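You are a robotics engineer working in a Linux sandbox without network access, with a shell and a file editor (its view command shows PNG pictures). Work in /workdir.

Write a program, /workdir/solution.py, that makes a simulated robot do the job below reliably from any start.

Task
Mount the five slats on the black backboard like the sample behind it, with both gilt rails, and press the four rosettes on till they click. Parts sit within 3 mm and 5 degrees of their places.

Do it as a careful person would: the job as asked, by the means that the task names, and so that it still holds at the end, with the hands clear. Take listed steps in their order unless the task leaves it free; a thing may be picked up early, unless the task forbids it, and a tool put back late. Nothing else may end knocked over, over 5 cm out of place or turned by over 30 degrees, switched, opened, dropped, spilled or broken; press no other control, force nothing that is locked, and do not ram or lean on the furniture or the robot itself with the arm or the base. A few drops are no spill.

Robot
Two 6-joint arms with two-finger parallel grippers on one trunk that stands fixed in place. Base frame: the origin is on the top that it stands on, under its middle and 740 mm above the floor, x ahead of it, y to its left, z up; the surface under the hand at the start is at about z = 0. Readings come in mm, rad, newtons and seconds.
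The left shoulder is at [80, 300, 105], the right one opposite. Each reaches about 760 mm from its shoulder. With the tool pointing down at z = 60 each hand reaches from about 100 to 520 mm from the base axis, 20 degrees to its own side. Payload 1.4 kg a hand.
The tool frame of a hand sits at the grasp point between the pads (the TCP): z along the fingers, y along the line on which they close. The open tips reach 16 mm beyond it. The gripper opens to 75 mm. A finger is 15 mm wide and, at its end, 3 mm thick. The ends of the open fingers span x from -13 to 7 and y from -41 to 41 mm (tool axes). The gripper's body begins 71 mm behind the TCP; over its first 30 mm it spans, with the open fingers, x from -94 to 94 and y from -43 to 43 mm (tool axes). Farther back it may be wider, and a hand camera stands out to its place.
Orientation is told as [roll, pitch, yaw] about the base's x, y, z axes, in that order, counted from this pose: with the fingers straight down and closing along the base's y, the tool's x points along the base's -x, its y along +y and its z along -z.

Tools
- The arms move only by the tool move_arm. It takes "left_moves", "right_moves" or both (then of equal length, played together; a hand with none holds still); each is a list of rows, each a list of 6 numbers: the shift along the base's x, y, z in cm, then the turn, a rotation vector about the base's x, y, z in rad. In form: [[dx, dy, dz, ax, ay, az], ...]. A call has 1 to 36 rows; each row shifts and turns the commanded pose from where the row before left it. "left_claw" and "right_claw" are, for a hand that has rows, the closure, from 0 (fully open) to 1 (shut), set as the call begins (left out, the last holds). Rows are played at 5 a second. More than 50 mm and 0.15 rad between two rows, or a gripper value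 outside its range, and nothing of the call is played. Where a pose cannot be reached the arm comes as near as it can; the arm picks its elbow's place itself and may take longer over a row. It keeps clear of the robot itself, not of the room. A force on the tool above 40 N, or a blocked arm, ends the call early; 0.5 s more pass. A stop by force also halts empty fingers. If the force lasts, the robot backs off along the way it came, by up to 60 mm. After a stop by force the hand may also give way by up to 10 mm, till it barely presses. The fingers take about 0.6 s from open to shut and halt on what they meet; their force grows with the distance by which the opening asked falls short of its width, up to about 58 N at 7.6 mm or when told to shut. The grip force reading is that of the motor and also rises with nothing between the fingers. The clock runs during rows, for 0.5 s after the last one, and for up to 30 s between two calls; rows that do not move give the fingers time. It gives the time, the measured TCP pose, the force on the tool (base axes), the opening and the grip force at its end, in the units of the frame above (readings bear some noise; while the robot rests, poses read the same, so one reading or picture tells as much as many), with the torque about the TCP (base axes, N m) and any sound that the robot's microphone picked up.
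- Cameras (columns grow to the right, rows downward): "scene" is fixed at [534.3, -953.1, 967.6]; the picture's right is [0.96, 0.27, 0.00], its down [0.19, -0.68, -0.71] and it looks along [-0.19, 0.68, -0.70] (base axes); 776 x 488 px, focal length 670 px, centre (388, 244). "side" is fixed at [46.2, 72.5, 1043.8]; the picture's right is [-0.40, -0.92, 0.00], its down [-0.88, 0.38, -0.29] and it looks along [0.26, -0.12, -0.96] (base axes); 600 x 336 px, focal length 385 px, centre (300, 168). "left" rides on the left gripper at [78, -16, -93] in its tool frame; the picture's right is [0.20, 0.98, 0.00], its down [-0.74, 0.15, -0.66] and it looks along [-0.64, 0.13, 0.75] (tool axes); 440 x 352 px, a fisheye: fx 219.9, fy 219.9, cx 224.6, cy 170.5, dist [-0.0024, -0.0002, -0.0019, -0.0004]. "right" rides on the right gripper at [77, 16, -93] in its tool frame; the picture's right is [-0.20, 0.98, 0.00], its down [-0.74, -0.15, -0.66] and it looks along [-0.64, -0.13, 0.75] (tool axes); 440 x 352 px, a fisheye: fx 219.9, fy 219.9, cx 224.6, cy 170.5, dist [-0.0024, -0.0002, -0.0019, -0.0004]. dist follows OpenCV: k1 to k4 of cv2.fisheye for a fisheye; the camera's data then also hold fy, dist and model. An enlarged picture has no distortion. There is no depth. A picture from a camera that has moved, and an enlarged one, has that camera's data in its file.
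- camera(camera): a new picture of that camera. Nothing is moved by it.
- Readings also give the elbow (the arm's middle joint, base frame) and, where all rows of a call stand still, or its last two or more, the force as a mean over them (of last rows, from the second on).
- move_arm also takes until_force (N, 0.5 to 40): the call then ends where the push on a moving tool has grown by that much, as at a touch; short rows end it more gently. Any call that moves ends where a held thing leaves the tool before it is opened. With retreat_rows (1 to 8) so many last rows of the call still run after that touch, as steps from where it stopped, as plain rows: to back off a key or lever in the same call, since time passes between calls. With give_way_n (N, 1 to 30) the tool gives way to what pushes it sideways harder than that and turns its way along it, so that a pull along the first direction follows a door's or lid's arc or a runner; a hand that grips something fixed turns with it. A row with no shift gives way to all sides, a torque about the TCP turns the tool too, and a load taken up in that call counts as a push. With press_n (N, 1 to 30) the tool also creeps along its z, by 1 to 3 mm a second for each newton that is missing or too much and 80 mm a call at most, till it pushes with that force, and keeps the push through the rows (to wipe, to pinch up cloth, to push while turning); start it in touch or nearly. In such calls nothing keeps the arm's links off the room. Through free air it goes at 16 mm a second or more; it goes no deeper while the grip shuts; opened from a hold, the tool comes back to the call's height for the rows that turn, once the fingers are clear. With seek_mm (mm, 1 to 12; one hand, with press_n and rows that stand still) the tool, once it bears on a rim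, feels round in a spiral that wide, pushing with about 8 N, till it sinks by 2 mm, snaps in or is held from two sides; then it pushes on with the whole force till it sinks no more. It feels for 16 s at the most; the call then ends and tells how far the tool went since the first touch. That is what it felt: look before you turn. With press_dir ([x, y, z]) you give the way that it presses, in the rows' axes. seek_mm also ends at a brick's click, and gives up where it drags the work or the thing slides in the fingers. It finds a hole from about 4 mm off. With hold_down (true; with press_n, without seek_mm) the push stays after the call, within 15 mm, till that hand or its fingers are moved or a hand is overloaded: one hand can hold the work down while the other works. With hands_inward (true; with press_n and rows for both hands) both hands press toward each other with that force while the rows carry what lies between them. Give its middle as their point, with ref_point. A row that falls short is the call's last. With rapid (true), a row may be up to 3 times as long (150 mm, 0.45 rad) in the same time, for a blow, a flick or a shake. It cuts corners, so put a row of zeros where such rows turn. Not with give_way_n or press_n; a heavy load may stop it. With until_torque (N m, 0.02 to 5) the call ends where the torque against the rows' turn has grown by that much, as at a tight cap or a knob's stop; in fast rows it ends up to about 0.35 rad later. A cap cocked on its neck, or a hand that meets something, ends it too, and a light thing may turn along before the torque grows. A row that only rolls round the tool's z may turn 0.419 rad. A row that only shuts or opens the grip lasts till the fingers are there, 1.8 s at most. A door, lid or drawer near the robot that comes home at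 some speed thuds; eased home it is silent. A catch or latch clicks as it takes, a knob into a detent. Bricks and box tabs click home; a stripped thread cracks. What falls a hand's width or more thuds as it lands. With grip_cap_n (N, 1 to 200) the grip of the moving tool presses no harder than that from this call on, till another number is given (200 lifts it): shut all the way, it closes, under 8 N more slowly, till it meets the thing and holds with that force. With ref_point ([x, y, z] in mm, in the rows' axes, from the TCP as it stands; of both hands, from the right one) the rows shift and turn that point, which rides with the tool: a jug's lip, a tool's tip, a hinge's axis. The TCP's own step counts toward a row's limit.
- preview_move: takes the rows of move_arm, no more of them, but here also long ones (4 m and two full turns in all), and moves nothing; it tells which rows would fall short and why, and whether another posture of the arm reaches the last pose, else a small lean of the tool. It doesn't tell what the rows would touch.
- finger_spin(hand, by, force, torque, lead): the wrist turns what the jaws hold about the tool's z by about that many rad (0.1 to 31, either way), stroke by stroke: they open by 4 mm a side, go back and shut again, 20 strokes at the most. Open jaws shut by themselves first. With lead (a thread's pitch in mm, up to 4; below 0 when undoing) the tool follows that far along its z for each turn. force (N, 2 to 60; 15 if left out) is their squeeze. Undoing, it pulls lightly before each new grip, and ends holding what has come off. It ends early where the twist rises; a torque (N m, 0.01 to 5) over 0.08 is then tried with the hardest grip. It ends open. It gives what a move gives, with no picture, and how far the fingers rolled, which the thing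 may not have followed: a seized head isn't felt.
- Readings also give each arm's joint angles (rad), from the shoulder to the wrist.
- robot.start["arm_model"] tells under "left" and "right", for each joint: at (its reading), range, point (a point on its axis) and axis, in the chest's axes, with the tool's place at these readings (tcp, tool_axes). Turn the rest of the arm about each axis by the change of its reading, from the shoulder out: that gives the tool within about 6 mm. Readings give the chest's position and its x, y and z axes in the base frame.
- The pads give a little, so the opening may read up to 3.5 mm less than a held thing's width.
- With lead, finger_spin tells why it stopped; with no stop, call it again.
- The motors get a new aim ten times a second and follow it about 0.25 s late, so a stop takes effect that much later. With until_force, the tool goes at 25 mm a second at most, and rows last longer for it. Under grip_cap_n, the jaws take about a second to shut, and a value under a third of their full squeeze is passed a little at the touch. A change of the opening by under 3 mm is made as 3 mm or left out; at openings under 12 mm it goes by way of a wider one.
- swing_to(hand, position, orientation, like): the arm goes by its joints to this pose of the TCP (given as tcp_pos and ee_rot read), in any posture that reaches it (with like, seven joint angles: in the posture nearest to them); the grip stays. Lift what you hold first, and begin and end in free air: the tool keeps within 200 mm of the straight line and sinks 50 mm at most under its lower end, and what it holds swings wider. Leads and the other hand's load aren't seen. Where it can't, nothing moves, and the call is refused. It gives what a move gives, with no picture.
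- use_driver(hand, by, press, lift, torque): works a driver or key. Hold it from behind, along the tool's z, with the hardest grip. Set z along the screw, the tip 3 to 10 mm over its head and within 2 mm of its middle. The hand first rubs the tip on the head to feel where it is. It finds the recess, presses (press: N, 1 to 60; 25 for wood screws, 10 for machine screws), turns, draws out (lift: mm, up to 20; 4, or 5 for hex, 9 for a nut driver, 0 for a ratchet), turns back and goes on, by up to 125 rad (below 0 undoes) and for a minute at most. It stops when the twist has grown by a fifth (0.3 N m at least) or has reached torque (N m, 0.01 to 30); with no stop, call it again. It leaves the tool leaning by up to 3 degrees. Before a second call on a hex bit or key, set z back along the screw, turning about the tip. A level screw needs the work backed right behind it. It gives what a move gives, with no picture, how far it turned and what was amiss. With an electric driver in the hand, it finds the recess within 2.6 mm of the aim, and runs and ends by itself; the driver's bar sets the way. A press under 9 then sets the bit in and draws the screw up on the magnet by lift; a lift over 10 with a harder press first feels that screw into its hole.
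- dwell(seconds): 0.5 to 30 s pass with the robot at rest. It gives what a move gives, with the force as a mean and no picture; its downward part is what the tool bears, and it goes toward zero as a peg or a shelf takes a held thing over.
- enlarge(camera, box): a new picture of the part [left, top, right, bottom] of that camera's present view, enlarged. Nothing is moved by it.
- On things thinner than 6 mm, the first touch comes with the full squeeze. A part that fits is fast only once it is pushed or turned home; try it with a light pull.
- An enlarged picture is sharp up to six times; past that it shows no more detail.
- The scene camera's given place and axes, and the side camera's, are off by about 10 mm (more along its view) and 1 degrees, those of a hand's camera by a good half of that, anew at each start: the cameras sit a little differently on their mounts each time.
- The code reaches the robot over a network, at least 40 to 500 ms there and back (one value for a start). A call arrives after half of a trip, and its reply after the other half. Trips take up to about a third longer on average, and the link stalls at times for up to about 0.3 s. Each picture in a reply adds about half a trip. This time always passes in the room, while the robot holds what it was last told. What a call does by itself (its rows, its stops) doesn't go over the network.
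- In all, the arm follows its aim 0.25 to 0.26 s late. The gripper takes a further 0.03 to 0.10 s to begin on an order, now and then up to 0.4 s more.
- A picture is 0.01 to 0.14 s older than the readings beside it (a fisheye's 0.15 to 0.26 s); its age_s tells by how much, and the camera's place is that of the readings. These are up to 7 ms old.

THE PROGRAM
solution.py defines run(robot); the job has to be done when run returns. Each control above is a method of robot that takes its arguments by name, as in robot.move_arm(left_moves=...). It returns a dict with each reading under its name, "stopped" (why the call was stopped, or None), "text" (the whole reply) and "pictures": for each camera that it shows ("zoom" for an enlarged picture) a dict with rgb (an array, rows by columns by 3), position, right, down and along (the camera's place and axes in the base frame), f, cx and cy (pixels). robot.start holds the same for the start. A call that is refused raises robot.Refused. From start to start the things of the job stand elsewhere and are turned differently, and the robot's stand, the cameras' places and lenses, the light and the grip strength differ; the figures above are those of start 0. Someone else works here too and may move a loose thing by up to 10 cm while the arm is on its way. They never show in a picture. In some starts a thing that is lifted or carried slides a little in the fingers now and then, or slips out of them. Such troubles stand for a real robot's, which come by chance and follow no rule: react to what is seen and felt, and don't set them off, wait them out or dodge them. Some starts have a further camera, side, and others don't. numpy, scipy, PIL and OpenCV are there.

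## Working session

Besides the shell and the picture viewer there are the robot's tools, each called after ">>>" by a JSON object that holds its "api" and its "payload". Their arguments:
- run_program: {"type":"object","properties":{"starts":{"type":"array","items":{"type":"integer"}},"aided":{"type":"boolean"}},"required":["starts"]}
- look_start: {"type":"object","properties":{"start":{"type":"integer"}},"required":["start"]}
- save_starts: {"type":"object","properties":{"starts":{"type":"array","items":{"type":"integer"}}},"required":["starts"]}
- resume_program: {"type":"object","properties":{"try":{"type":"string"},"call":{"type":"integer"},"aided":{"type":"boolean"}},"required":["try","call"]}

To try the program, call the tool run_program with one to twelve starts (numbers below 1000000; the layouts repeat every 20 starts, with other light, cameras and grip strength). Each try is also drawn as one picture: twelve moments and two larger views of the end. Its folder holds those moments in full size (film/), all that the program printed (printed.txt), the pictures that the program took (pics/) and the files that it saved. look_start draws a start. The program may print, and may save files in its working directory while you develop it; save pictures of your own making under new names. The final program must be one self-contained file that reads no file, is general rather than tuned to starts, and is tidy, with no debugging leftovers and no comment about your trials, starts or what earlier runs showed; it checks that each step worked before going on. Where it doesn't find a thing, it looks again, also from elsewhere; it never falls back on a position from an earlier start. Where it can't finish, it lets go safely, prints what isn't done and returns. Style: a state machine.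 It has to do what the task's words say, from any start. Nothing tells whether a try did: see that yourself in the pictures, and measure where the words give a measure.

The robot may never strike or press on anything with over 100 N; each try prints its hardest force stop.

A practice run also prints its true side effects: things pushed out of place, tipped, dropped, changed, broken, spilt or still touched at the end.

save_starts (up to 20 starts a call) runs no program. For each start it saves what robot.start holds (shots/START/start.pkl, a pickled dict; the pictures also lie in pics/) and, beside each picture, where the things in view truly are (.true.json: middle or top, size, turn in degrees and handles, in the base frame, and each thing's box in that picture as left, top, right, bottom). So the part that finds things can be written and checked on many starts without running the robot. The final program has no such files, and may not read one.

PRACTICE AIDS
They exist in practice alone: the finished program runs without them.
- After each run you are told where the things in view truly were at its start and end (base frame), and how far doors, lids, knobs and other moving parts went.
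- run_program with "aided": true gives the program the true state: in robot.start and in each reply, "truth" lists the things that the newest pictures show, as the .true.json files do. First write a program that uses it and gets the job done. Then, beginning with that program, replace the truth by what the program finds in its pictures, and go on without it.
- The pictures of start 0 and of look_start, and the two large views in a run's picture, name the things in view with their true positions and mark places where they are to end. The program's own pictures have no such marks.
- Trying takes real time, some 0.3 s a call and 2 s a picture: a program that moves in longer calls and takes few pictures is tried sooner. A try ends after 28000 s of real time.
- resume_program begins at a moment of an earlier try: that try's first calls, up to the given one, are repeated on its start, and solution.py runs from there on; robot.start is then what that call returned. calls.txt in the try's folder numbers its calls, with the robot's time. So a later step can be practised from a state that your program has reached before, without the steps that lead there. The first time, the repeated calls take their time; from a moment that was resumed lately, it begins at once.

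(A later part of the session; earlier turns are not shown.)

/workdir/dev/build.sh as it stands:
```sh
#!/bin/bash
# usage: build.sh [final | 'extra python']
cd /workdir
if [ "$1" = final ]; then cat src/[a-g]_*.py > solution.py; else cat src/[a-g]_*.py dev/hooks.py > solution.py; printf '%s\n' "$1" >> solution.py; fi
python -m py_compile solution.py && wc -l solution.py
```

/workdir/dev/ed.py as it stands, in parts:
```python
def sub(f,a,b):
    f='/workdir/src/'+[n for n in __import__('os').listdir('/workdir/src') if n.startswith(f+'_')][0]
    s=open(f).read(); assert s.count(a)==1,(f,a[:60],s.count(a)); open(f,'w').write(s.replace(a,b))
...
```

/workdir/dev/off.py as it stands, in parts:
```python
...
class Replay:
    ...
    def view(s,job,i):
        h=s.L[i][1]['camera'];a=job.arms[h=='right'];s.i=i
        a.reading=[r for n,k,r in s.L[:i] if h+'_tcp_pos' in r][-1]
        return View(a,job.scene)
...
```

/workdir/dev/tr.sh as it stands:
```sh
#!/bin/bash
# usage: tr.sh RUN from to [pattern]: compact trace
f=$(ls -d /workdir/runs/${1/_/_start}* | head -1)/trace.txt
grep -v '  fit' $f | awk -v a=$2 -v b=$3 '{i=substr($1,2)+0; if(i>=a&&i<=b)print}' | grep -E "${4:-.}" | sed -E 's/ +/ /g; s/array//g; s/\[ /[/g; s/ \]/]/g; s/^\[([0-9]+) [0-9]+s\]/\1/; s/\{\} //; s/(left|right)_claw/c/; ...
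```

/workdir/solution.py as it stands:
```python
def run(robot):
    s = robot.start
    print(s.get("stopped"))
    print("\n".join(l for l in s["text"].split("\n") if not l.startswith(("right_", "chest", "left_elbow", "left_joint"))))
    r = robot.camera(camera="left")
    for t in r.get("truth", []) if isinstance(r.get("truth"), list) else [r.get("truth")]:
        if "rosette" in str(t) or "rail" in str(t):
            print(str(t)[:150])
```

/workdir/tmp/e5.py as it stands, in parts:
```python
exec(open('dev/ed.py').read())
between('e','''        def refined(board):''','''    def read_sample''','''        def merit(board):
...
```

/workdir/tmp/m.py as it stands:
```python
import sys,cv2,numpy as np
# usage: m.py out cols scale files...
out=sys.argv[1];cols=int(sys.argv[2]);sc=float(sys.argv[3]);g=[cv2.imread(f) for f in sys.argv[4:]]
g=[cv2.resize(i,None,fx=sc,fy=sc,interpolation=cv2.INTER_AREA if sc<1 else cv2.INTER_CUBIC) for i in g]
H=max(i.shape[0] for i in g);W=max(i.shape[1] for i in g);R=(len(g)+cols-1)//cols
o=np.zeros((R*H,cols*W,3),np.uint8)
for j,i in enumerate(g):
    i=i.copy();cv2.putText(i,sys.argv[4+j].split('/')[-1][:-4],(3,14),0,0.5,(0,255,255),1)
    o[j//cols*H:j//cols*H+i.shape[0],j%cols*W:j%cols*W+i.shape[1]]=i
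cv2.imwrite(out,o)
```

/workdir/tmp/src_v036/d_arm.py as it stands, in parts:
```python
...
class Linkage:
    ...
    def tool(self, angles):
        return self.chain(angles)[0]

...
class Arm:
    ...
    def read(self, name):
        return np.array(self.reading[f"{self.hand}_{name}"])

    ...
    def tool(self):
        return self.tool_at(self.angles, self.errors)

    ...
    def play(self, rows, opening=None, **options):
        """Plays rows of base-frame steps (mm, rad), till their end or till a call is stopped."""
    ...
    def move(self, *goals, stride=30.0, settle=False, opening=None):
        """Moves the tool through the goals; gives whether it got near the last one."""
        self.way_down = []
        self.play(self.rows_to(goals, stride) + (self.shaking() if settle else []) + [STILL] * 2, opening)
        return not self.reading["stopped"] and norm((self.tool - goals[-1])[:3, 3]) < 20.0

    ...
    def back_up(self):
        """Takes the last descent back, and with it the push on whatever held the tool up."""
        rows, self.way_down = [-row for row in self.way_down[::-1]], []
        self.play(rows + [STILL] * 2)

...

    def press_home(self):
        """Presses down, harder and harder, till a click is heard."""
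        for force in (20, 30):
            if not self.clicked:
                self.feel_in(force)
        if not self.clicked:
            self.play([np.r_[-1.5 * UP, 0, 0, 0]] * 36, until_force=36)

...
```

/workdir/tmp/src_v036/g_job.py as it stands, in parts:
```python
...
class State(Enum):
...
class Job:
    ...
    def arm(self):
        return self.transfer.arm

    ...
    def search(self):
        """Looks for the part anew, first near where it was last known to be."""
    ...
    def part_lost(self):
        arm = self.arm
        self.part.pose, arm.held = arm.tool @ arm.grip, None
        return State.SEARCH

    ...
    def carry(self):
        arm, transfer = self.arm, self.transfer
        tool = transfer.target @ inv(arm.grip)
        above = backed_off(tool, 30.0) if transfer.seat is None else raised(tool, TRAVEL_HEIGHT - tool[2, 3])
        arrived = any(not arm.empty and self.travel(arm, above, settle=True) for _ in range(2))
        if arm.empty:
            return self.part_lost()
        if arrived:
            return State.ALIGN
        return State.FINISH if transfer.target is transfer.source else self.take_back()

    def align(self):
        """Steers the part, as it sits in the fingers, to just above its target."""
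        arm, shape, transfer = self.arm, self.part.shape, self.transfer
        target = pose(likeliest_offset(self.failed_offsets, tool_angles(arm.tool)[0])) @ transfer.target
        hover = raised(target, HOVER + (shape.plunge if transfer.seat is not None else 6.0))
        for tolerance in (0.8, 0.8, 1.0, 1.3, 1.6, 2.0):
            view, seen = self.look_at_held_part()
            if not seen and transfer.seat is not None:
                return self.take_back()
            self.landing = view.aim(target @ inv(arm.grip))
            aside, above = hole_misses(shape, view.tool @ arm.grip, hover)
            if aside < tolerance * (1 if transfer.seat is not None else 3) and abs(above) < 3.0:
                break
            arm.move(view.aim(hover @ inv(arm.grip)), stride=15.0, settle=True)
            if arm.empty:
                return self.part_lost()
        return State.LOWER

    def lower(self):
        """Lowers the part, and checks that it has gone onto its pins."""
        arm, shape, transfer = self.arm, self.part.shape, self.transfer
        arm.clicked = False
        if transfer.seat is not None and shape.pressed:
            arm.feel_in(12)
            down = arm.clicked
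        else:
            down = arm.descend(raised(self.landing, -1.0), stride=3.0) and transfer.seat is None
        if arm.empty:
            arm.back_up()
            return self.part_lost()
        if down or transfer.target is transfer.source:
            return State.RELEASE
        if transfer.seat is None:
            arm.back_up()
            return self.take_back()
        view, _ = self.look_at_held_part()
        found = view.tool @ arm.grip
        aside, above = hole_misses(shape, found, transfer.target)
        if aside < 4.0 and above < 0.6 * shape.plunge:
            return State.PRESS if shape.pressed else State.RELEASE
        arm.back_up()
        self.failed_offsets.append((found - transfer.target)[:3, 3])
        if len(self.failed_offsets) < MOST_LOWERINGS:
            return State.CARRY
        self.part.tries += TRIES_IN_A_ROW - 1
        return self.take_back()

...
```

>>> {"api": "resume_program", "payload": {"try": "037_start1842", "call": 317, "aided": true}}

```text
start 1842: the program ran to its end; ended at 817 s after 1 calls; force stops 0; side effects: sp rosette1 is still touched; picture: runs/039_start1842/film.png
truly, at the start (base frame, mm): small red slat middle [266.0, -260.0, 6.0], turned -93.0 degrees; small blue slat middle [240.0, 266.0, 6.0], turned -87.0 degrees; small purple slat middle [280.0, -191.0, 6.0], turned -87.0 degrees; small green slat middle [220.0, 432.0, 6.0], turned -89.0 degrees; small orange slat middle [311.0, 354.0, 6.0], turned -97.0 degrees; gilt rail middle [450.0, 219.0, 6.0], turned -85.0 degrees; gilt rail middle [432.0, -144.0, 6.0], turned -91.0 degrees; red rosette middle [594.0, 230.0, 9.0], turned -112.0 degrees; red rosette middle [526.0, 299.0, 9.0], turned -44.0 degrees;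 red rosette middle [573.0, -181.0, 9.0], turned 107.0 degrees; red rosette middle [528.0, -230.0, 9.0], turned 79.0 degrees; brass thumb nut middle [414.0, -378.0, 8.0], turned 90.0 degrees; medium butterfly key middle [319.0, -377.0, 11.0], turned -86.0 degrees; brass thumb nut middle [414.0, -441.0, 8.0], turned 90.0 degrees; pale batten middle [264.0, -443.0, 9.0], turned -89.0 degrees; large butterfly key middle [214.0, -377.0, 11.0], turned -95.0 degrees
truly, at the end (base frame, mm): small red slat middle [267.0, 145.0, 26.0], turned -90.0 degrees; small blue slat middle [273.0, 92.0, 26.0], turned -90.0 degrees; small purple slat middle [277.0, 38.0, 26.0], turned -90.0 degrees; small green slat middle [273.0, -16.0, 26.0], turned -90.0 degrees; small orange slat middle [267.0, -70.0, 26.0], turned -90.0 degrees; gilt rail middle [294.0, 37.0, 38.0], turned -90.0 degrees; gilt rail middle [199.0, 38.0, 38.0], turned -90.0 degrees; red rosette middle [594.0, 230.0, 9.0], turned -112.0 degrees; red rosette middle [199.0, -108.0, 62.0], turned -119.0 degrees; red rosette middle [573.0, -181.0, 9.0], turned 107.0 degrees; red rosette middle [528.0, -230.0, 9.0], turned 79.0 degrees; large butterfly key middle [214.0, -377.0, 11.0], turned -95.0 degrees; medium butterfly key middle [319.0, -377.0, 11.0], turned -86.0 degrees; pale batten middle [264.0, -443.0, 9.0], turned -89.0 degrees; black backboard middle [279.0, 38.0, 29.0], turned -90.0 degrees; brass thumb nut middle [414.0, -378.0, 8.0], turned 90.0 degrees
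None
time_s: 816.1
left_tcp_pos: [195.7, -107.8, 73.2]
left_ee_rot: [0.002, -0.213, -1.286]
left_ft_force: [-1.7, 4.7, 9.2]
left_mean force: [-0.72, 1.85, 9.86]
left_ft_torque: [0.03, -0.02, 0.01]
left_width: 22.3
left_grip_force: 53.4
left joints allow a turn about the tool's z of: [2.094, -2.094]
the left tool went since the first touch: [0.0, -0.4, 0.0]
{'name': 'gilt rail', 'centre': [294.0, 37.0, 38.0], 'size': [320.0, 16.0, 12.0], 'yaw': -90.0, 'tilt': 0, 'foot_top_z': [32.0, 44.0]}
{'name': 'gilt rail', 'centre': [199.0, 38.0, 38.0], 'size': [320.0, 16.0, 12.0], 'yaw': -90.0, 'tilt': 0, 'foot_top_z': [32.0, 44.0]}
{'name': 'red rosette', 'centre': [594.0, 230.0, 9.0], 'size': [24.0, 24.0, 17.0], 'yaw': -112.0, 'tilt': 0, 'foot_top_z': [0.0, 17.0]}
{'name': 'red rosette', 'centre': [199.0, -108.0, 62.0], 'size': [24.0, 24.0, 17.0], 'yaw': -119.0, 'tilt': 2, 'foot_top_z': [53.0, 71.0]}
{'name': 'red rosette', 'centre': [573.0, -181.0, 9.0], 'size': [24.0, 24.0, 17.0], 'yaw': 107.0, 'tilt': 0, 'foot_top_z': [0.0, 17.0]}
{'name': 'red rosette', 'centre': [528.0, -230.0, 9.0], 'size': [24.0, 24.0, 17.0], 'yaw': 79.0, 'tilt': 0, 'foot_top_z': [0.0, 17.0]}
```

>>> {"api": "resume_program", "payload": {"try": "037_start1842", "call": 336, "aided": true}}

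```text
start 1842: the program ran to its end; ended at 853 s after 1 calls; force stops 0; side effects: sp rosette1 is still touched; picture: runs/040_start1842/film.png
truly, at the start (base frame, mm): small red slat middle [266.0, -260.0, 6.0], turned -93.0 degrees; small blue slat middle [240.0, 266.0, 6.0], turned -87.0 degrees; small purple slat middle [280.0, -191.0, 6.0], turned -87.0 degrees; small green slat middle [220.0, 432.0, 6.0], turned -89.0 degrees; small orange slat middle [311.0, 354.0, 6.0], turned -97.0 degrees; gilt rail middle [450.0, 219.0, 6.0], turned -85.0 degrees; gilt rail middle [432.0, -144.0, 6.0], turned -91.0 degrees; red rosette middle [594.0, 230.0, 9.0], turned -112.0 degrees; red rosette middle [526.0, 299.0, 9.0], turned -44.0 degrees; red rosette middle [573.0, -181.0, 9.0], turned 107.0 degrees; red rosette middle [528.0, -230.0, 9.0], turned 79.0 degrees; brass thumb nut middle [414.0, -378.0, 8.0], turned 90.0 degrees; medium butterfly key middle [319.0, -377.0, 11.0], turned -86.0 degrees; brass thumb nut middle [414.0, -441.0, 8.0], turned 90.0 degrees; pale batten middle [264.0, -443.0, 9.0], turned -89.0 degrees; large butterfly key middle [214.0, -377.0, 11.0], turned -95.0 degrees
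truly, at the end (base frame, mm): small red slat middle [267.0, 146.0, 29.0], turned -90.0 degrees; small blue slat middle [273.0, 93.0, 31.0], turned -90.0 degrees; small purple slat middle [277.0, 39.0, 34.0], turned -90.0 degrees; small green slat middle [274.0, -15.0, 36.0], turned -90.0 degrees; small orange slat middle [268.0, -69.0, 39.0], turned -90.0 degrees; gilt rail middle [294.0, 39.0, 46.0], turned -90.0 degrees; gilt rail middle [200.0, 39.0, 46.0], turned -90.0 degrees; red rosette middle [594.0, 230.0, 9.0], turned -112.0 degrees; red rosette middle [200.0, -108.0, 67.0], turned -121.0 degrees; red rosette middle [573.0, -181.0, 9.0], turned 107.0 degrees; red rosette middle [528.0, -230.0, 9.0], turned 79.0 degrees; large butterfly key middle [214.0, -377.0, 11.0], turned -95.0 degrees; medium butterfly key middle [319.0, -377.0, 11.0], turned -86.0 degrees; pale batten middle [264.0, -443.0, 9.0], turned -89.0 degrees; black backboard middle [279.0, 39.0, 36.0], turned -90.0 degrees; brass thumb nut middle [414.0, -378.0, 8.0], turned 90.0 degrees
None
time_s: 852.1
left_tcp_pos: [198.9, -108.2, 82.1]
left_ee_rot: [-0.007, -0.168, -1.285]
left_ft_force: [0.1, -0.8, -4.9]
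left_mean force: [0.25, -1.13, -4.85]
left_ft_torque: [0.0, 0.18, 0.0]
left_width: 22.3
left_grip_force: 53.4
left joints allow a turn about the tool's z of: [2.094, -2.094]
{'name': 'gilt rail', 'centre': [294.0, 39.0, 46.0], 'size': [320.0, 16.0, 12.0], 'yaw': -90.0, 'tilt': 3, 'foot_top_z': [32.0, 59.0]}
{'name': 'gilt rail', 'centre': [200.0, 39.0, 46.0], 'size': [320.0, 16.0, 12.0], 'yaw': -90.0, 'tilt': 3, 'foot_top_z': [32.0, 59.0]}
{'name': 'red rosette', 'centre': [594.0, 230.0, 9.0], 'size': [24.0, 24.0, 17.0], 'yaw': -112.0, 'tilt': 0, 'foot_top_z': [0.0, 17.0]}
{'name': 'red rosette', 'centre': [200.0, -108.0, 67.0], 'size': [24.0, 24.0, 17.0], 'yaw': -121.0, 'tilt': 3, 'foot_top_z': [58.0, 77.0]}
{'name': 'red rosette', 'centre': [573.0, -181.0, 9.0], 'size': [24.0, 24.0, 17.0], 'yaw': 107.0, 'tilt': 0, 'foot_top_z': [0.0, 17.0]}
{'name': 'red rosette', 'centre': [528.0, -230.0, 9.0], 'size': [24.0, 24.0, 17.0], 'yaw': 79.0, 'tilt': 0, 'foot_top_z': [0.0, 17.0]}
```

>>> {"api": "resume_program", "payload": {"try": "037_start1842", "call": 339, "aided": true}}

```text
start 1842: the program ran to its end; ended at 872 s after 1 calls; force stops 0; side effects: sp rosette1 is still touched; picture: runs/041_start1842/film.png
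truly, at the start (base frame, mm): small red slat middle [266.0, -260.0, 6.0], turned -93.0 degrees; small blue slat middle [240.0, 266.0, 6.0], turned -87.0 degrees; small purple slat middle [280.0, -191.0, 6.0], turned -87.0 degrees; small green slat middle [220.0, 432.0, 6.0], turned -89.0 degrees; small orange slat middle [311.0, 354.0, 6.0], turned -97.0 degrees; gilt rail middle [450.0, 219.0, 6.0], turned -85.0 degrees; gilt rail middle [432.0, -144.0, 6.0], turned -91.0 degrees; red rosette middle [594.0, 230.0, 9.0], turned -112.0 degrees; red rosette middle [526.0, 299.0, 9.0], turned -44.0 degrees; red rosette middle [573.0, -181.0, 9.0], turned 107.0 degrees; red rosette middle [528.0, -230.0, 9.0], turned 79.0 degrees; brass thumb nut middle [414.0, -378.0, 8.0], turned 90.0 degrees; medium butterfly key middle [319.0, -377.0, 11.0], turned -86.0 degrees; brass thumb nut middle [414.0, -441.0, 8.0], turned 90.0 degrees; pale batten middle [264.0, -443.0, 9.0], turned -89.0 degrees; large butterfly key middle [214.0, -377.0, 11.0], turned -95.0 degrees
truly, at the end (base frame, mm): small red slat middle [267.0, 145.0, 26.0], turned -90.0 degrees; small blue slat middle [273.0, 92.0, 26.0], turned -90.0 degrees; small purple slat middle [277.0, 38.0, 26.0], turned -90.0 degrees; small green slat middle [274.0, -16.0, 26.0], turned -90.0 degrees; small orange slat middle [268.0, -70.0, 26.0], turned -90.0 degrees; gilt rail middle [294.0, 37.0, 38.0], turned -90.0 degrees; gilt rail middle [200.0, 37.0, 38.0], turned -90.0 degrees; red rosette middle [594.0, 230.0, 9.0], turned -112.0 degrees; red rosette middle [200.0, -111.0, 53.0], turned -120.0 degrees; red rosette middle [573.0, -181.0, 9.0], turned 107.0 degrees; red rosette middle [528.0, -230.0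, 9.0], turned 79.0 degrees; large butterfly key middle [214.0, -377.0, 11.0], turned -95.0 degrees; medium butterfly key middle [319.0, -377.0, 11.0], turned -86.0 degrees; pale batten middle [264.0, -443.0, 9.0], turned -89.0 degrees; black backboard middle [279.0, 37.0, 29.0], turned -90.0 degrees; brass thumb nut middle [414.0, -378.0, 8.0], turned 90.0 degrees
None
time_s: 871.2
left_tcp_pos: [197.2, -111.4, 66.2]
left_ee_rot: [0.003, -0.194, -1.276]
left_ft_force: [1.5, -4.9, 6.1]
left_mean force: [-0.63, 0.26, 3.77]
left_ft_torque: [0.14, 0.22, -0.09]
left_width: 22.3
left_grip_force: 53.4
left joints allow a turn about the tool's z of: [2.094, -2.094]
the left tool went since the first touch: [0.0, -0.3, -0.3]
{'name': 'gilt rail', 'centre': [294.0, 37.0, 38.0], 'size': [320.0, 16.0, 12.0], 'yaw': -90.0, 'tilt': 0, 'foot_top_z': [32.0, 44.0]}
{'name': 'gilt rail', 'centre': [200.0, 37.0, 38.0], 'size': [320.0, 16.0, 12.0], 'yaw': -90.0, 'tilt': 0, 'foot_top_z': [32.0, 44.0]}
{'name': 'red rosette', 'centre': [594.0, 230.0, 9.0], 'size': [24.0, 24.0, 17.0], 'yaw': -112.0, 'tilt': 0, 'foot_top_z': [0.0, 17.0]}
{'name': 'red rosette', 'centre': [200.0, -111.0, 53.0], 'size': [24.0, 24.0, 17.0], 'yaw': -120.0, 'tilt': 0, 'foot_top_z': [44.0, 61.0]}
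{'name': 'red rosette', 'centre': [573.0, -181.0, 9.0], 'size': [24.0, 24.0, 17.0], 'yaw': 107.0, 'tilt': 0, 'foot_top_z': [0.0, 17.0]}
{'name': 'red rosette', 'centre': [528.0, -230.0, 9.0], 'size': [24.0, 24.0, 17.0], 'yaw': 79.0, 'tilt': 0, 'foot_top_z': [0.0, 17.0]}
```

```bash
cd /workdir/runs/037_start1842/pics && python ../../../tmp/m.py ../../../tmp/o.png 4 0.95 357_left.png 360_left.png 363_left.png 367_left.png 374_left.png 377_left.png 380_left.png 383_left.png
```

```text
(no output)
```

View /workdir/tmp/o.png

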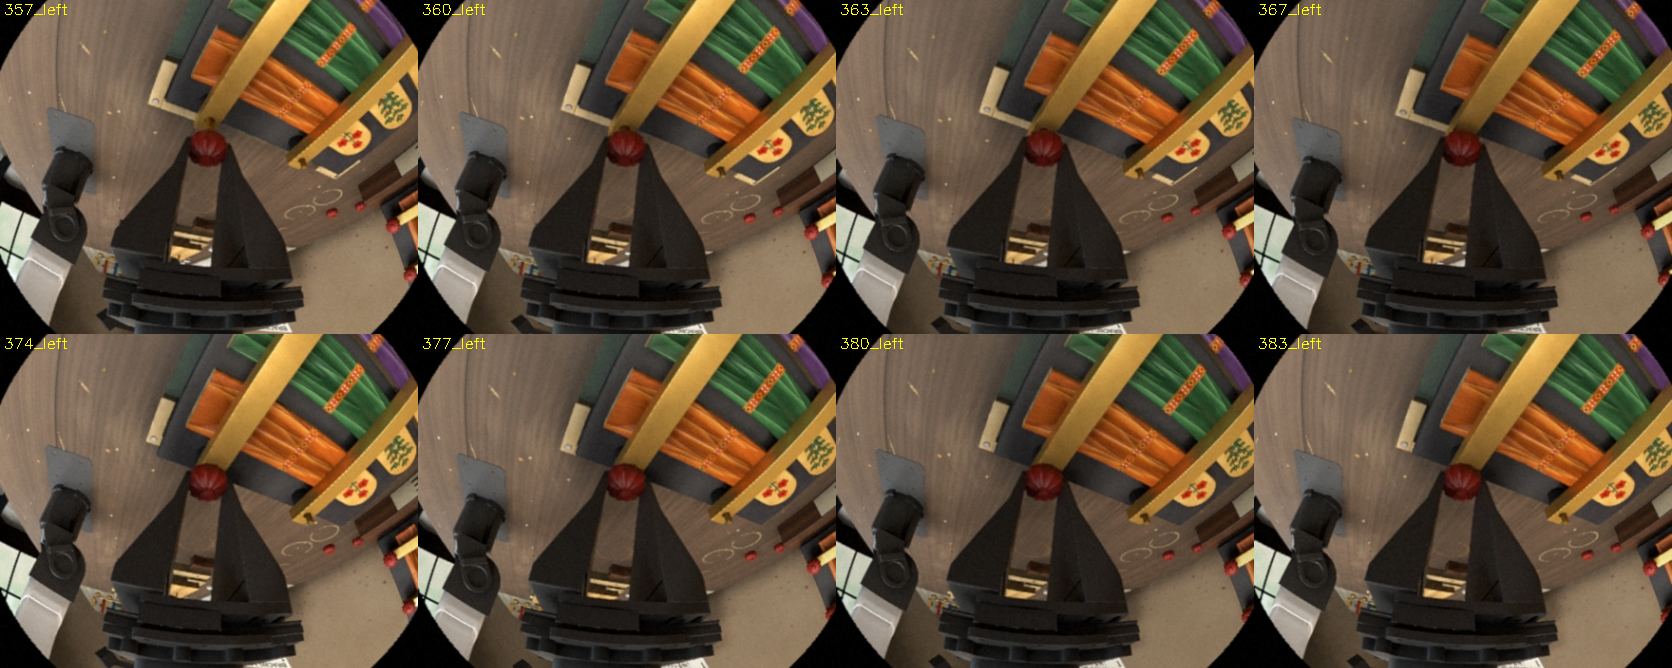

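>>> {"api": "resume_program", "payload": {"try": "037_start1842", "call": 320, "aided": true}}

```text
start 1842: the program ran to its end; ended at 819 s after 1 calls; force stops 0; side effects: sp rosette1 is still touched; picture: runs/042_start1842/film.png
truly, at the start (base frame, mm): small red slat middle [266.0, -260.0, 6.0], turned -93.0 degrees; small blue slat middle [240.0, 266.0, 6.0], turned -87.0 degrees; small purple slat middle [280.0, -191.0, 6.0], turned -87.0 degrees; small green slat middle [220.0, 432.0, 6.0], turned -89.0 degrees; small orange slat middle [311.0, 354.0, 6.0], turned -97.0 degrees; gilt rail middle [450.0, 219.0, 6.0], turned -85.0 degrees; gilt rail middle [432.0, -144.0, 6.0], turned -91.0 degrees; red rosette middle [594.0, 230.0, 9.0], turned -112.0 degrees; red rosette middle [526.0, 299.0, 9.0], turned -44.0 degrees; red rosette middle [573.0, -181.0, 9.0], turned 107.0 degrees; red rosette middle [528.0, -230.0, 9.0], turned 79.0 degrees; brass thumb nut middle [414.0, -378.0, 8.0], turned 90.0 degrees; medium butterfly key middle [319.0, -377.0, 11.0], turned -86.0 degrees; brass thumb nut middle [414.0, -441.0, 8.0], turned 90.0 degrees; pale batten middle [264.0, -443.0, 9.0], turned -89.0 degrees; large butterfly key middle [214.0, -377.0, 11.0], turned -95.0 degrees
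truly, at the end (base frame, mm): small red slat middle [267.0, 145.0, 26.0], turned -90.0 degrees; small blue slat middle [273.0, 92.0, 26.0], turned -90.0 degrees; small purple slat middle [277.0, 38.0, 26.0], turned -90.0 degrees; small green slat middle [273.0, -16.0, 26.0], turned -90.0 degrees; small orange slat middle [267.0, -70.0, 26.0], turned -90.0 degrees; gilt rail middle [294.0, 37.0, 38.0], turned -90.0 degrees; gilt rail middle [199.0, 38.0, 38.0], turned -90.0 degrees; red rosette middle [594.0, 230.0, 9.0], turned -112.0 degrees; red rosette middle [199.0, -108.0, 62.0], turned -119.0 degrees; red rosette middle [573.0, -181.0, 9.0], turned 107.0 degrees; red rosette middle [528.0, -230.0, 9.0], turned 79.0 degrees; large butterfly key middle [214.0, -377.0, 11.0], turned -95.0 degrees; medium butterfly key middle [319.0, -377.0, 11.0], turned -86.0 degrees; pale batten middle [264.0, -443.0, 9.0], turned -89.0 degrees; black backboard middle [279.0, 38.0, 29.0], turned -90.0 degrees; brass thumb nut middle [414.0, -378.0, 8.0], turned 90.0 degrees
None
time_s: 818.2
left_tcp_pos: [195.9, -107.9, 73.2]
left_ee_rot: [0.002, -0.213, -1.286]
left_ft_force: [-1.3, 3.3, 9.9]
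left_mean force: [-1.19, 3.63, 9.43]
left_ft_torque: [0.09, 0.01, 0.0]
left_width: 22.2
left_grip_force: 53.4
left joints allow a turn about the tool's z of: [2.094, -2.094]
{'name': 'gilt rail', 'centre': [294.0, 37.0, 38.0], 'size': [320.0, 16.0, 12.0], 'yaw': -90.0, 'tilt': 0, 'foot_top_z': [32.0, 44.0]}
{'name': 'gilt rail', 'centre': [199.0, 38.0, 38.0], 'size': [320.0, 16.0, 12.0], 'yaw': -90.0, 'tilt': 0, 'foot_top_z': [32.0, 44.0]}
{'name': 'red rosette', 'centre': [594.0, 230.0, 9.0], 'size': [24.0, 24.0, 17.0], 'yaw': -112.0, 'tilt': 0, 'foot_top_z': [0.0, 17.0]}
{'name': 'red rosette', 'centre': [199.0, -108.0, 62.0], 'size': [24.0, 24.0, 17.0], 'yaw': -119.0, 'tilt': 2, 'foot_top_z': [53.0, 71.0]}
{'name': 'red rosette', 'centre': [573.0, -181.0, 9.0], 'size': [24.0, 24.0, 17.0], 'yaw': 107.0, 'tilt': 0, 'foot_top_z': [0.0, 17.0]}
{'name': 'red rosette', 'centre': [528.0, -230.0, 9.0], 'size': [24.0, 24.0, 17.0], 'yaw': 79.0, 'tilt': 0, 'foot_top_z': [0.0, 17.0]}
```

>>> {"api": "resume_program", "payload": {"try": "037_start1842", "call": 321, "aided": true}}

```text
start 1842: the program ran to its end; ended at 820 s after 1 calls; force stops 0; side effects: sp rosette1 is still touched; picture: runs/043_start1842/film.png
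truly, at the start (base frame, mm): small red slat middle [266.0, -260.0, 6.0], turned -93.0 degrees; small blue slat middle [240.0, 266.0, 6.0], turned -87.0 degrees; small purple slat middle [280.0, -191.0, 6.0], turned -87.0 degrees; small green slat middle [220.0, 432.0, 6.0], turned -89.0 degrees; small orange slat middle [311.0, 354.0, 6.0], turned -97.0 degrees; gilt rail middle [450.0, 219.0, 6.0], turned -85.0 degrees; gilt rail middle [432.0, -144.0, 6.0], turned -91.0 degrees; red rosette middle [594.0, 230.0, 9.0], turned -112.0 degrees; red rosette middle [526.0, 299.0, 9.0], turned -44.0 degrees; red rosette middle [573.0, -181.0, 9.0], turned 107.0 degrees; red rosette middle [528.0, -230.0, 9.0], turned 79.0 degrees; brass thumb nut middle [414.0, -378.0, 8.0], turned 90.0 degrees; medium butterfly key middle [319.0, -377.0, 11.0], turned -86.0 degrees; brass thumb nut middle [414.0, -441.0, 8.0], turned 90.0 degrees; pale batten middle [264.0, -443.0, 9.0], turned -89.0 degrees; large butterfly key middle [214.0, -377.0, 11.0], turned -95.0 degrees
truly, at the end (base frame, mm): small red slat middle [267.0, 145.0, 26.0], turned -90.0 degrees; small blue slat middle [273.0, 92.0, 26.0], turned -90.0 degrees; small purple slat middle [277.0, 38.0, 26.0], turned -90.0 degrees; small green slat middle [273.0, -16.0, 26.0], turned -90.0 degrees; small orange slat middle [267.0, -70.0, 26.0], turned -90.0 degrees; gilt rail middle [294.0, 37.0, 38.0], turned -90.0 degrees; gilt rail middle [199.0, 38.0, 38.0], turned -90.0 degrees; red rosette middle [594.0, 230.0, 9.0], turned -112.0 degrees; red rosette middle [199.0, -111.0, 53.0], turned -120.0 degrees; red rosette middle [573.0, -181.0, 9.0], turned 107.0 degrees; red rosette middle [528.0, -230.0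, 9.0], turned 79.0 degrees; large butterfly key middle [214.0, -377.0, 11.0], turned -95.0 degrees; medium butterfly key middle [319.0, -377.0, 11.0], turned -86.0 degrees; pale batten middle [264.0, -443.0, 9.0], turned -89.0 degrees; black backboard middle [279.0, 38.0, 29.0], turned -90.0 degrees; brass thumb nut middle [414.0, -378.0, 8.0], turned 90.0 degrees
None
time_s: 820.1
left_tcp_pos: [196.6, -110.9, 65.8]
left_ee_rot: [0.0, -0.197, -1.285]
left_ft_force: [-0.8, 2.1, 0.2]
left_mean force: [-2.31, 7.06, -1.77]
left_ft_torque: [-0.09, -0.01, 0.01]
left_width: 22.2
left_grip_force: 53.4
left joints allow a turn about the tool's z of: [2.094, -2.094]
heard: snap
{'name': 'gilt rail', 'centre': [294.0, 37.0, 38.0], 'size': [320.0, 16.0, 12.0], 'yaw': -90.0, 'tilt': 0, 'foot_top_z': [32.0, 44.0]}
{'name': 'gilt rail', 'centre': [199.0, 38.0, 38.0], 'size': [320.0, 16.0, 12.0], 'yaw': -90.0, 'tilt': 0, 'foot_top_z': [32.0, 44.0]}
{'name': 'red rosette', 'centre': [594.0, 230.0, 9.0], 'size': [24.0, 24.0, 17.0], 'yaw': -112.0, 'tilt': 0, 'foot_top_z': [0.0, 17.0]}
{'name': 'red rosette', 'centre': [199.0, -111.0, 53.0], 'size': [24.0, 24.0, 17.0], 'yaw': -120.0, 'tilt': 2, 'foot_top_z': [44.0, 62.0]}
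{'name': 'red rosette', 'centre': [573.0, -181.0, 9.0], 'size': [24.0, 24.0, 17.0], 'yaw': 107.0, 'tilt': 0, 'foot_top_z': [0.0, 17.0]}
{'name': 'red rosette', 'centre': [528.0, -230.0, 9.0], 'size': [24.0, 24.0, 17.0], 'yaw': 79.0, 'tilt': 0, 'foot_top_z': [0.0, 17.0]}
```

```bash
cd /workdir && W=230 dev/tr.sh 036_1803 297 335 'mv|misses|[A-Z]{4}' ; W=230 dev/tr.sh 036_1803 380 440 'mv|misses|[A-Z]{4}'
```

```text
297 misses [0.6 1.2 -0.0 -0.2 1.2 0.0]
297 misses [-0.5 -0.2 1.4 0.3 -0.2 1.1]
297 CHOOSE gilt rail
297 APPROACH rosette
298 mv l 19 [297.5, 401.1, 105.8] w 74.6 F [-1.3, -0.9, -0.7] 
299 mv r 36 {'c': 0.5} [541.6, -242.9, 48.1] w 35.0 F None 
300 mv r 4 {'c': 0.5} [541.6, -242.8, 48.2] w 35.0 F [0.6, 0.0, 0.1] 
302 GRASP rosette
303 mv r 26 [553.9, -242.0, 18.8] w 35.0 F [0.6, 0.2, 0.4] 
306 mv r 3 {'c': 1.0} [553.8, -241.6, 18.4] w 22.6 F [2.2, 0.2, 0.4] 
306 CARRY rosette
307 mv r 11 [439.0, -241.3, 86.2] w 22.6 F [3.4, 0.3, 0.7] 
308 mv r 36 [246.8, 137.1, 97.3] w 22.6 F None 
309 mv r 7 [246.5, 136.9, 96.5] w 22.6 F [-0.6, -0.8, -0.2] 
309 ALIGN rosette
311 misses [1.4 1.3 10.5]
312 mv r 20 [244.3, 134.5, 85.1] w 22.6 F [0.3, 0.9, 0.2] 
314 misses [-1.4 -1.5 0.0]
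315 mv r 20 [246.3, 137.2, 84.7] w 22.6 F [0.0, 0.3, -0.0] 
317 misses [0.1 1.2 -0.4]
318 mv r 20 [246.3, 135.5, 85.9] w 22.6 F [-0.7, -0.3, -0.3] 
320 misses [0.0 -0.2 0.7]
320 LOWER rosette
321 mv r 5 {'press_n': 12, 'press_dir': [0, 0, -1], 'seek_mm': 4} [243.4, 136.3, 77.8] w 22.4 F [-0.5, -1.7, 9.4] the right tool went since the first touch: [0.1, -0.1, -0.7]
323 misses [0.9 -0.1 8.2]
324 mv r 2 [243.4, 136.3, 77.9] w 22.4 F [-0.5, -2.7, 10.0] 
324 CARRY rosette
325 mv r 6 [240.4, 129.4, 78.3] w 22.4 F [-2.5, -7.3, 0.7] 
326 mv r 6 [239.2, 127.3, 83.1] w 22.4 F [-1.6, -4.8, -1.5] 
327 mv r 6 [239.4, 126.2, 90.8] w 22.4 F [-1.7, -4.4, -1.7] 
328 mv r 24 [243.7, 136.3, 89.9] w 22.4 F [0.7, 1.2, 0.5] 
328 ALIGN rosette
330 misses [-1.8 -0.0 5.0]
331 mv r 20 [245.6, 136.3, 85.4] w 22.4 F [-1.1, -2.6, -1.2] 
333 misses [0.0 0.1 0.3]
333 LOWER rosette
334 mv r 5 {'press_n': 12, 'press_dir': [0, 0, -1], 'seek_mm': 4} [246.3, 139.0, 70.9] w 22.3 F [-0.4, -0.8, 7.1] stopped in row 5 (right hand): it sank and bears again, or is held from two sides; the commanded pose is now the mea
334 RELEASE rosette
335 mv r 3 {'c': 0.5} [246.4, 139.3, 70.1] w 32.3 F [0.0, -0.3, 0.4] 
381 misses [-0.0 1.5 8.9]
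382 mv l 20 [240.2, -169.0, 90.6] w 22.6 F [-0.4, 1.0, -0.6] 
384 misses [-0.4 -0.5 2.5]
384 LOWER rosette
385 mv l 5 {'press_n': 12, 'press_dir': [0, 0, -1], 'seek_mm': 4} [237.1, -170.6, 79.9] w 22.4 F [-1.1, 2.7, 9.6] the left tool went since the first touch: [0.1, -0.6, -0.5]
387 misses [-1.0 -0.4 8.4]
388 mv l 2 [237.1, -170.6, 79.9] w 22.4 F [-0.5, 3.1, 9.5] 
388 CARRY rosette
389 mv l 6 [235.2, -168.1, 80.6] w 22.4 F [-2.4, 7.3, 0.8] 
390 mv l 6 [235.7, -169.2, 85.0] w 22.4 F [-1.1, 4.4, -0.9] 
391 mv l 6 [234.9, -166.9, 95.3] w 22.4 F [-1.3, 4.3, -2.0] 
392 mv l 24 [236.9, -169.3, 93.9] w 22.4 F [-1.0, 2.7, -1.2] 
392 ALIGN rosette
394 misses [-4.3 0.8 6.2]
395 mv l 20 [241.3, -170.2, 89.2] w 22.4 F [-0.4, 0.8, -1.2] 
397 misses [-0.3 -1.0 0.9]
398 mv l 20 [242.2, -169.2, 88.8] w 22.4 F [-0.4, 0.4, -0.1] 
400 misses [0.8 0.0 0.7]
400 LOWER rosette
401 mv l 5 {'press_n': 12, 'press_dir': [0, 0, -1], 'seek_mm': 4} [239.9, -170.7, 80.1] w 22.3 F [-0.9, 2.6, 9.6] the left tool went since the first touch: [0.0, -0.5, -0.2]
403 misses [1.8 -0.4 7.6]
404 mv l 2 [240.0, -170.7, 80.1] w 22.3 F [-0.7, 3.0, 9.7] 
404 CARRY rosette
405 mv l 6 [238.6, -170.2, 80.6] w 22.3 F [-2.2, 7.9, -0.0] 
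406 mv l 6 [238.9, -169.7, 88.2] w 22.3 F [-1.6, 5.1, -1.7] 
407 mv l 6 [239.0, -169.8, 93.6] w 22.3 F [-1.3, 4.5, -1.6] 
408 mv l 24 [237.6, -167.9, 94.9] w 22.3 F [-0.0, 0.6, -0.1] 
408 ALIGN rosette
410 misses [-4.4 1.8 7.4]
411 mv l 20 [241.7, -170.4, 85.7] w 22.3 F [-1.0, 2.1, -0.9] 
413 misses [-0.1 -0.7 -2.1]
413 LOWER rosette
414 mv l 5 {'press_n': 12, 'press_dir': [0, 0, -1], 'seek_mm': 4} [242.5, -174.0, 69.9] w 22.2 F [-1.4, 2.6, 8.6] stopped in row 5 (left hand): it sank and bears again, or is held from two sides; the commanded pose is now the meas
414 RELEASE rosette
415 mv l 3 {'c': 0.5} [242.9, -173.1, 68.5] w 32.2 F [0.2, -0.3, 0.4] 
416 mv l 8 [240.4, -166.9, 90.9] w 32.2 F [0.2, -0.0, -0.7] 
418 note rosette SEATED
418 CHOOSE rosette
418 APPROACH rosette
419 mv l 36 {'c': 0.5} [429.3, 187.4, 89.8] w 35.2 F None 
420 mv l 33 {'c': 0.5} [548.5, 200.4, 55.3] w 35.2 F [1.2, 0.0, 0.4] 
422 GRASP rosette
423 mv l 27 [548.0, 193.6, 18.9] w 35.2 F [0.7, 0.6, 1.3] 
426 mv l 20 [547.9, 193.2, 18.5] w 35.2 F [-3.4, 1.5, 1.8] 
429 mv l 20 [548.2, 192.6, 18.3] w 35.2 F [-0.0, 2.3, 3.9] 
432 mv l 3 {'c': 1.0} [547.9, 191.2, 18.2] w 22.7 F [-1.9, 1.2, 3.2] 
432 CARRY rosette
433 mv l 11 [430.6, 195.3, 72.3] w 22.7 F [3.3, 0.0, 0.4] 
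434 mv l 6 [431.2, 195.5, 85.7] w 22.7 F [-0.4, -0.2, -1.1] 
435 mv l 31 [346.8, 138.9, 88.4] w 22.7 F [-0.0, -0.1, -0.4] 
435 ALIGN rosette
437 misses [1. 1.0 8.7]
438 mv l 20 [346.4, 138.5, 79.7] w 22.7 F [-0.7, 0.2, -0.2] 
440 misses [0.7 -0.1 1.4]
440 LOWER rosette
```

```bash
cd /workdir && cat runs/0[23]*/trace.txt | grep -o 'heard: [a-z, ]*' | sort | uniq -c; python - <<'E'
import glob,re,collections
c=collections.Counter()
for f in glob.glob('/workdir/runs/0[123]*/trace.txt'):
    st=''
    for l in open(f):
        m=re.match(r'\[\d+ \d+s\] ([A-Z_]{4,}) (.*)',l)
        if m: st=m.group(1)+' '+m.group(2).split(' ')[-1]
        h=re.search(r'heard: ([a-z, ]*)',l)
        if h: c[st,h.group(1).strip()]+=1
for k,v in sorted(c.items()): print(k,v)
E
grep -n 'clicked' src/*.py
```

```text
    263 heard: snap 
      1 heard: thud, thud
('LOWER rosette', 'snap') 297
('PRESS rosette', 'snap') 6
('RELEASE rosette', 'pop') 1
('RELEASE rosette', 'snap') 1
('SEARCH rail', 'thud, thud') 1
src/d_arm.py:100:        self.clicked = False
src/d_arm.py:190:                self.clicked = sound != "pop"
src/d_arm.py:235:            if not self.clicked:
src/d_arm.py:237:        if not self.clicked:
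src/e_seeing.py:35:    clicked: bool = False
src/g_job.py:150:        shape, seats = part.shape, self.scene.free_seats(part) if part.clicked or not part.shape.pressed else []
src/g_job.py:309:                arm.held, part.clicked, self.failed_offsets = part, False, []
src/g_job.py:409:        arm.clicked = False
src/g_job.py:412:            down = arm.clicked
src/g_job.py:449:        part.pose, part.clicked = self.transfer.target, self.arm.clicked
```

```bash
cd /workdir && python - <<'E'
exec(open('dev/ed.py').read())
sub('d','''    def press_home(self):
''','''    def ease_off(self):
        """Takes a push off in short steps, till the tool has lifted or what it holds has snapped on after all."""
        height = self.tool[2, 3]
        for _ in range(6):
            if not self.clicked and self.tool[2, 3] < height + 3.0:
                self.play([np.r_[3.0 * UP, 0, 0, 0]] * 2 + [STILL] * 2)

    def press_home(self):
''')
sub('g','''                arm.held, part.clicked, self.failed_offsets = part, False, []
''','''                arm.held, arm.clicked, self.failed_offsets = part, False, []
''')
sub('g','''        self.part.pose, arm.held = arm.tool @ arm.grip, None
''','''        self.part.pose, self.part.clicked, arm.held = arm.tool @ arm.grip, arm.clicked, None
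''')
sub('g','''            arm.move(view.aim(hover @ inv(arm.grip)), stride=15.0, settle=True)
            if arm.empty:
                return self.part_lost()
''','''            arm.move(view.aim(hover @ inv(arm.grip)), stride=15.0, settle=True)
            if arm.empty:
                return self.part_lost()
            if shape.pressed and arm.clicked:
                return State.RELEASE
''')
sub('g','''        arm.clicked = False
        if transfer.seat''','''        if transfer.seat''')
sub('g','''            return State.PRESS if shape.pressed else State.RELEASE
        arm.back_up()
''','''            return State.PRESS if shape.pressed else State.RELEASE
        if shape.pressed:
            arm.ease_off()
            if arm.clicked:
                return State.RELEASE
        arm.back_up()
''')
E
diff -r tmp/src_v036 src; sed -n 385,450p src/g_job.py
```

```text
diff -r tmp/src_v036/d_arm.py src/d_arm.py
231a232,238
>     def ease_off(self):
>         """Takes a push off in short steps, till the tool has lifted or what it holds has snapped on after all."""
>         height = self.tool[2, 3]
>         for _ in range(6):
>             if not self.clicked and self.tool[2, 3] < height + 3.0:
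>                 self.play([np.r_[3.0 * UP, 0, 0, 0]] * 2 + [STILL] * 2)
> 
diff -r tmp/src_v036/g_job.py src/g_job.py
309c309
<                 arm.held, part.clicked, self.failed_offsets = part, False, []
---
>                 arm.held, arm.clicked, self.failed_offsets = part, False, []
368c368
<         self.part.pose, arm.held = arm.tool @ arm.grip, None
---
>         self.part.pose, self.part.clicked, arm.held = arm.tool @ arm.grip, arm.clicked, None
403a404,405
>             if shape.pressed and arm.clicked:
>                 return State.RELEASE
409d410
<         arm.clicked = False
427a429,432
>         if shape.pressed:
>             arm.ease_off()
>             if arm.clicked:
>                 return State.RELEASE
            return State.ALIGN
        return State.FINISH if transfer.target is transfer.source else self.take_back()

    def align(self):
        """Steers the part, as it sits in the fingers, to just above its target."""
        arm, shape, transfer = self.arm, self.part.shape, self.transfer
        target = pose(likeliest_offset(self.failed_offsets, tool_angles(arm.tool)[0])) @ transfer.target
        hover = raised(target, HOVER + (shape.plunge if transfer.seat is not None else 6.0))
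        for tolerance in (0.8, 0.8, 1.0, 1.3, 1.6, 2.0):
            view, seen = self.look_at_held_part()
            if not seen and transfer.seat is not None:
                return self.take_back()
            self.landing = view.aim(target @ inv(arm.grip))
            aside, above = hole_misses(shape, view.tool @ arm.grip, hover)
            if aside < tolerance * (1 if transfer.seat is not None else 3) and abs(above) < 3.0:
                break
            arm.move(view.aim(hover @ inv(arm.grip)), stride=15.0, settle=True)
            if arm.empty:
                return self.part_lost()
            if shape.pressed and arm.clicked:
                return State.RELEASE
        return State.LOWER

    def lower(self):
        """Lowers the part, and checks that it has gone onto its pins."""
        arm, shape, transfer = self.arm, self.part.shape, self.transfer
        if transfer.seat is not None and shape.pressed:
            arm.feel_in(12)
            down = arm.clicked
        else:
            down = arm.descend(raised(self.landing, -1.0), stride=3.0) and transfer.seat is None
        if arm.empty:
            arm.back_up()
            return self.part_lost()
        if down or transfer.target is transfer.source:
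            return State.RELEASE
        if transfer.seat is None:
            arm.back_up()
            return self.take_back()
        view, _ = self.look_at_held_part()
        found = view.tool @ arm.grip
        aside, above = hole_misses(shape, found, transfer.target)
        if aside < 4.0 and above < 0.6 * shape.plunge:
            return State.PRESS if shape.pressed else State.RELEASE
        if shape.pressed:
            arm.ease_off()
            if arm.clicked:
                return State.RELEASE
        arm.back_up()
        self.failed_offsets.append((found - transfer.target)[:3, 3])
        if len(self.failed_offsets) < MOST_LOWERINGS:
            return State.CARRY
        self.part.tries += TRIES_IN_A_ROW - 1
        return self.take_back()

    def press(self):
        self.arm.press_home()
        return State.RELEASE

    def let_go(self):
        arm = self.arm
        arm.set_opening(self.part.shape.width + 8.0)
        arm.held = None
        arm.move(backed_off(arm.tool, 28.0), stride=8.0)

    def release(self):
```

```bash
cd /workdir/runs/037_start1932 && cat printed.txt; ls pics | grep png | sort -n | tail -8 | tr '\n' ' '; python ../../tmp/m.py ../../tmp/o.png 2 1.5 pics/561_left.png pics/563_left.png; cd /workdir && dev/build.sh ""
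```

```text
549_right.png 550_zoom.png 552_right.png 553_zoom.png 557_right.png 558_zoom.png 561_left.png 563_left.png 2065 solution.py
```

View /workdir/tmp/o.png

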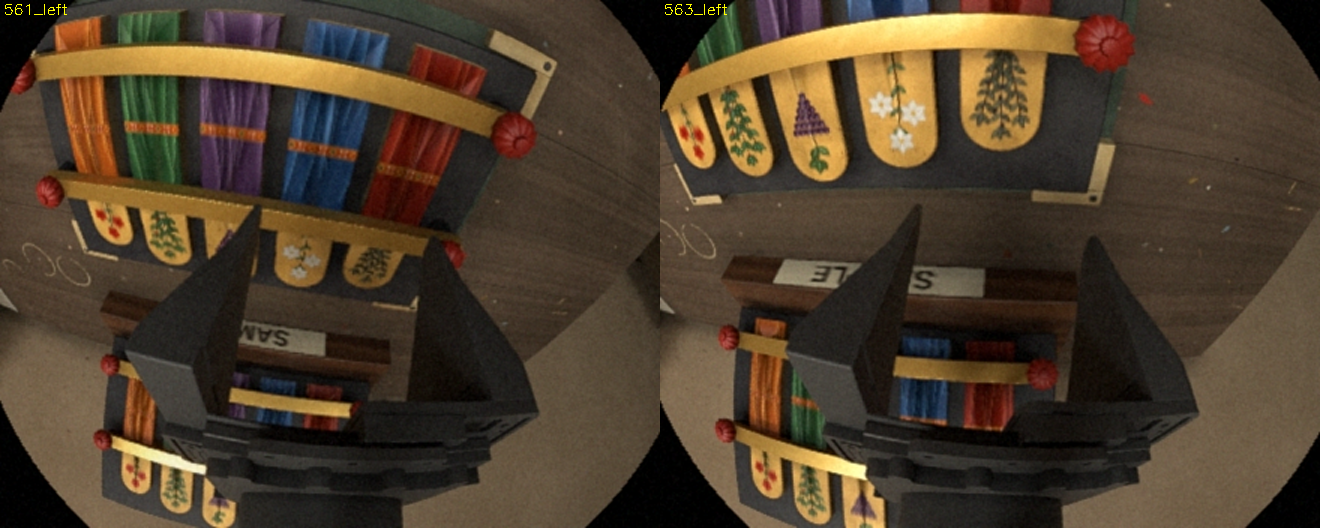

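```bash
cd /workdir && dev/build.sh "
def run(robot):
    R = _R[0] = _Log(robot); now = robot.start
    R.start = _pk.load(open('/workdir/runs/036_start1687/start.pkl', 'rb'))
    arm = Arm(R, 'left'); arm.reading = now
    arm.ease_off(); print('clicked', arm.clicked)
    if arm.clicked:
        arm.set_opening(32.0); arm.move(backed_off(arm.tool, 28.0), stride=8.0)
    print(open('trace.txt').read())
"
```

```text
2074 solution.py
```

>>> {"api": "resume_program", "payload": {"try": "037_start1842", "call": 320}}

```text
start 1842: the program ran to its end; ended at 827 s after 5 calls; force stops 0; side effects: none; picture: runs/044_start1842/film.png
truly, at the start (base frame, mm): small red slat middle [266.0, -260.0, 6.0], turned -93.0 degrees; small blue slat middle [240.0, 266.0, 6.0], turned -87.0 degrees; small purple slat middle [280.0, -191.0, 6.0], turned -87.0 degrees; small green slat middle [220.0, 432.0, 6.0], turned -89.0 degrees; small orange slat middle [311.0, 354.0, 6.0], turned -97.0 degrees; gilt rail middle [450.0, 219.0, 6.0], turned -85.0 degrees; gilt rail middle [432.0, -144.0, 6.0], turned -91.0 degrees; red rosette middle [594.0, 230.0, 9.0], turned -112.0 degrees; red rosette middle [526.0, 299.0, 9.0], turned -44.0 degrees; red rosette middle [573.0, -181.0, 9.0], turned 107.0 degrees; red rosette middle [528.0, -230.0, 9.0], turned 79.0 degrees; brass thumb nut middle [414.0, -378.0, 8.0], turned 90.0 degrees; medium butterfly key middle [319.0, -377.0, 11.0], turned -86.0 degrees; brass thumb nut middle [414.0, -441.0, 8.0], turned 90.0 degrees; pale batten middle [264.0, -443.0, 9.0], turned -89.0 degrees; large butterfly key middle [214.0, -377.0, 11.0], turned -95.0 degrees
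truly, at the end (base frame, mm): small red slat middle [267.0, 145.0, 26.0], turned -90.0 degrees; small blue slat middle [273.0, 92.0, 26.0], turned -90.0 degrees; small purple slat middle [277.0, 38.0, 26.0], turned -90.0 degrees; small green slat middle [273.0, -16.0, 26.0], turned -90.0 degrees; small orange slat middle [268.0, -70.0, 26.0], turned -90.0 degrees; gilt rail middle [294.0, 37.0, 38.0], turned -90.0 degrees; gilt rail middle [200.0, 38.0, 38.0], turned -90.0 degrees; red rosette middle [594.0, 230.0, 9.0], turned -112.0 degrees; red rosette middle [199.0, -110.0, 53.0], turned -120.0 degrees; red rosette middle [573.0, -181.0, 9.0], turned 107.0 degrees; red rosette middle [528.0, -230.0, 9.0], turned 79.0 degrees; large butterfly key middle [214.0, -377.0, 11.0], turned -95.0 degrees; medium butterfly key middle [319.0, -377.0, 11.0], turned -86.0 degrees; pale batten middle [264.0, -443.0, 9.0], turned -89.0 degrees; black backboard middle [279.0, 38.0, 29.0], turned -90.0 degrees; brass thumb nut middle [414.0, -378.0, 8.0], turned 90.0 degrees
clicked True
[1 820s]    mv l 4 {} [195.5, -108.0, 73.5] w 22.2 F [-0.96, 4.27, 6.46]  
[2 821s]    mv l 4 {} [195.7, -108.3, 73.7] w 22.2 F [-2.41, 7.27, 2.11]  
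[3 823s]    mv l 4 {} [196.9, -110.9, 65.9] w 22.2 F [-1.49, 4.86, -2.01]  heard: snap
[4 824s]    mv l 3 {'left_claw': 0.5733333333333333} [196.7, -111.9, 65.8] w 32.2 F [0.03, 1.05, -0.04]  
[5 826s]    mv l 7 {} [197.0, -112.1, 88.7] w 32.2 F [-0.19, 1.43, -1.73]
```

```bash
cd /workdir && rm -rf tmp/src_v045 && cp -r src tmp/src_v045 && dev/build.sh ""
```

```text
2065 solution.py
```

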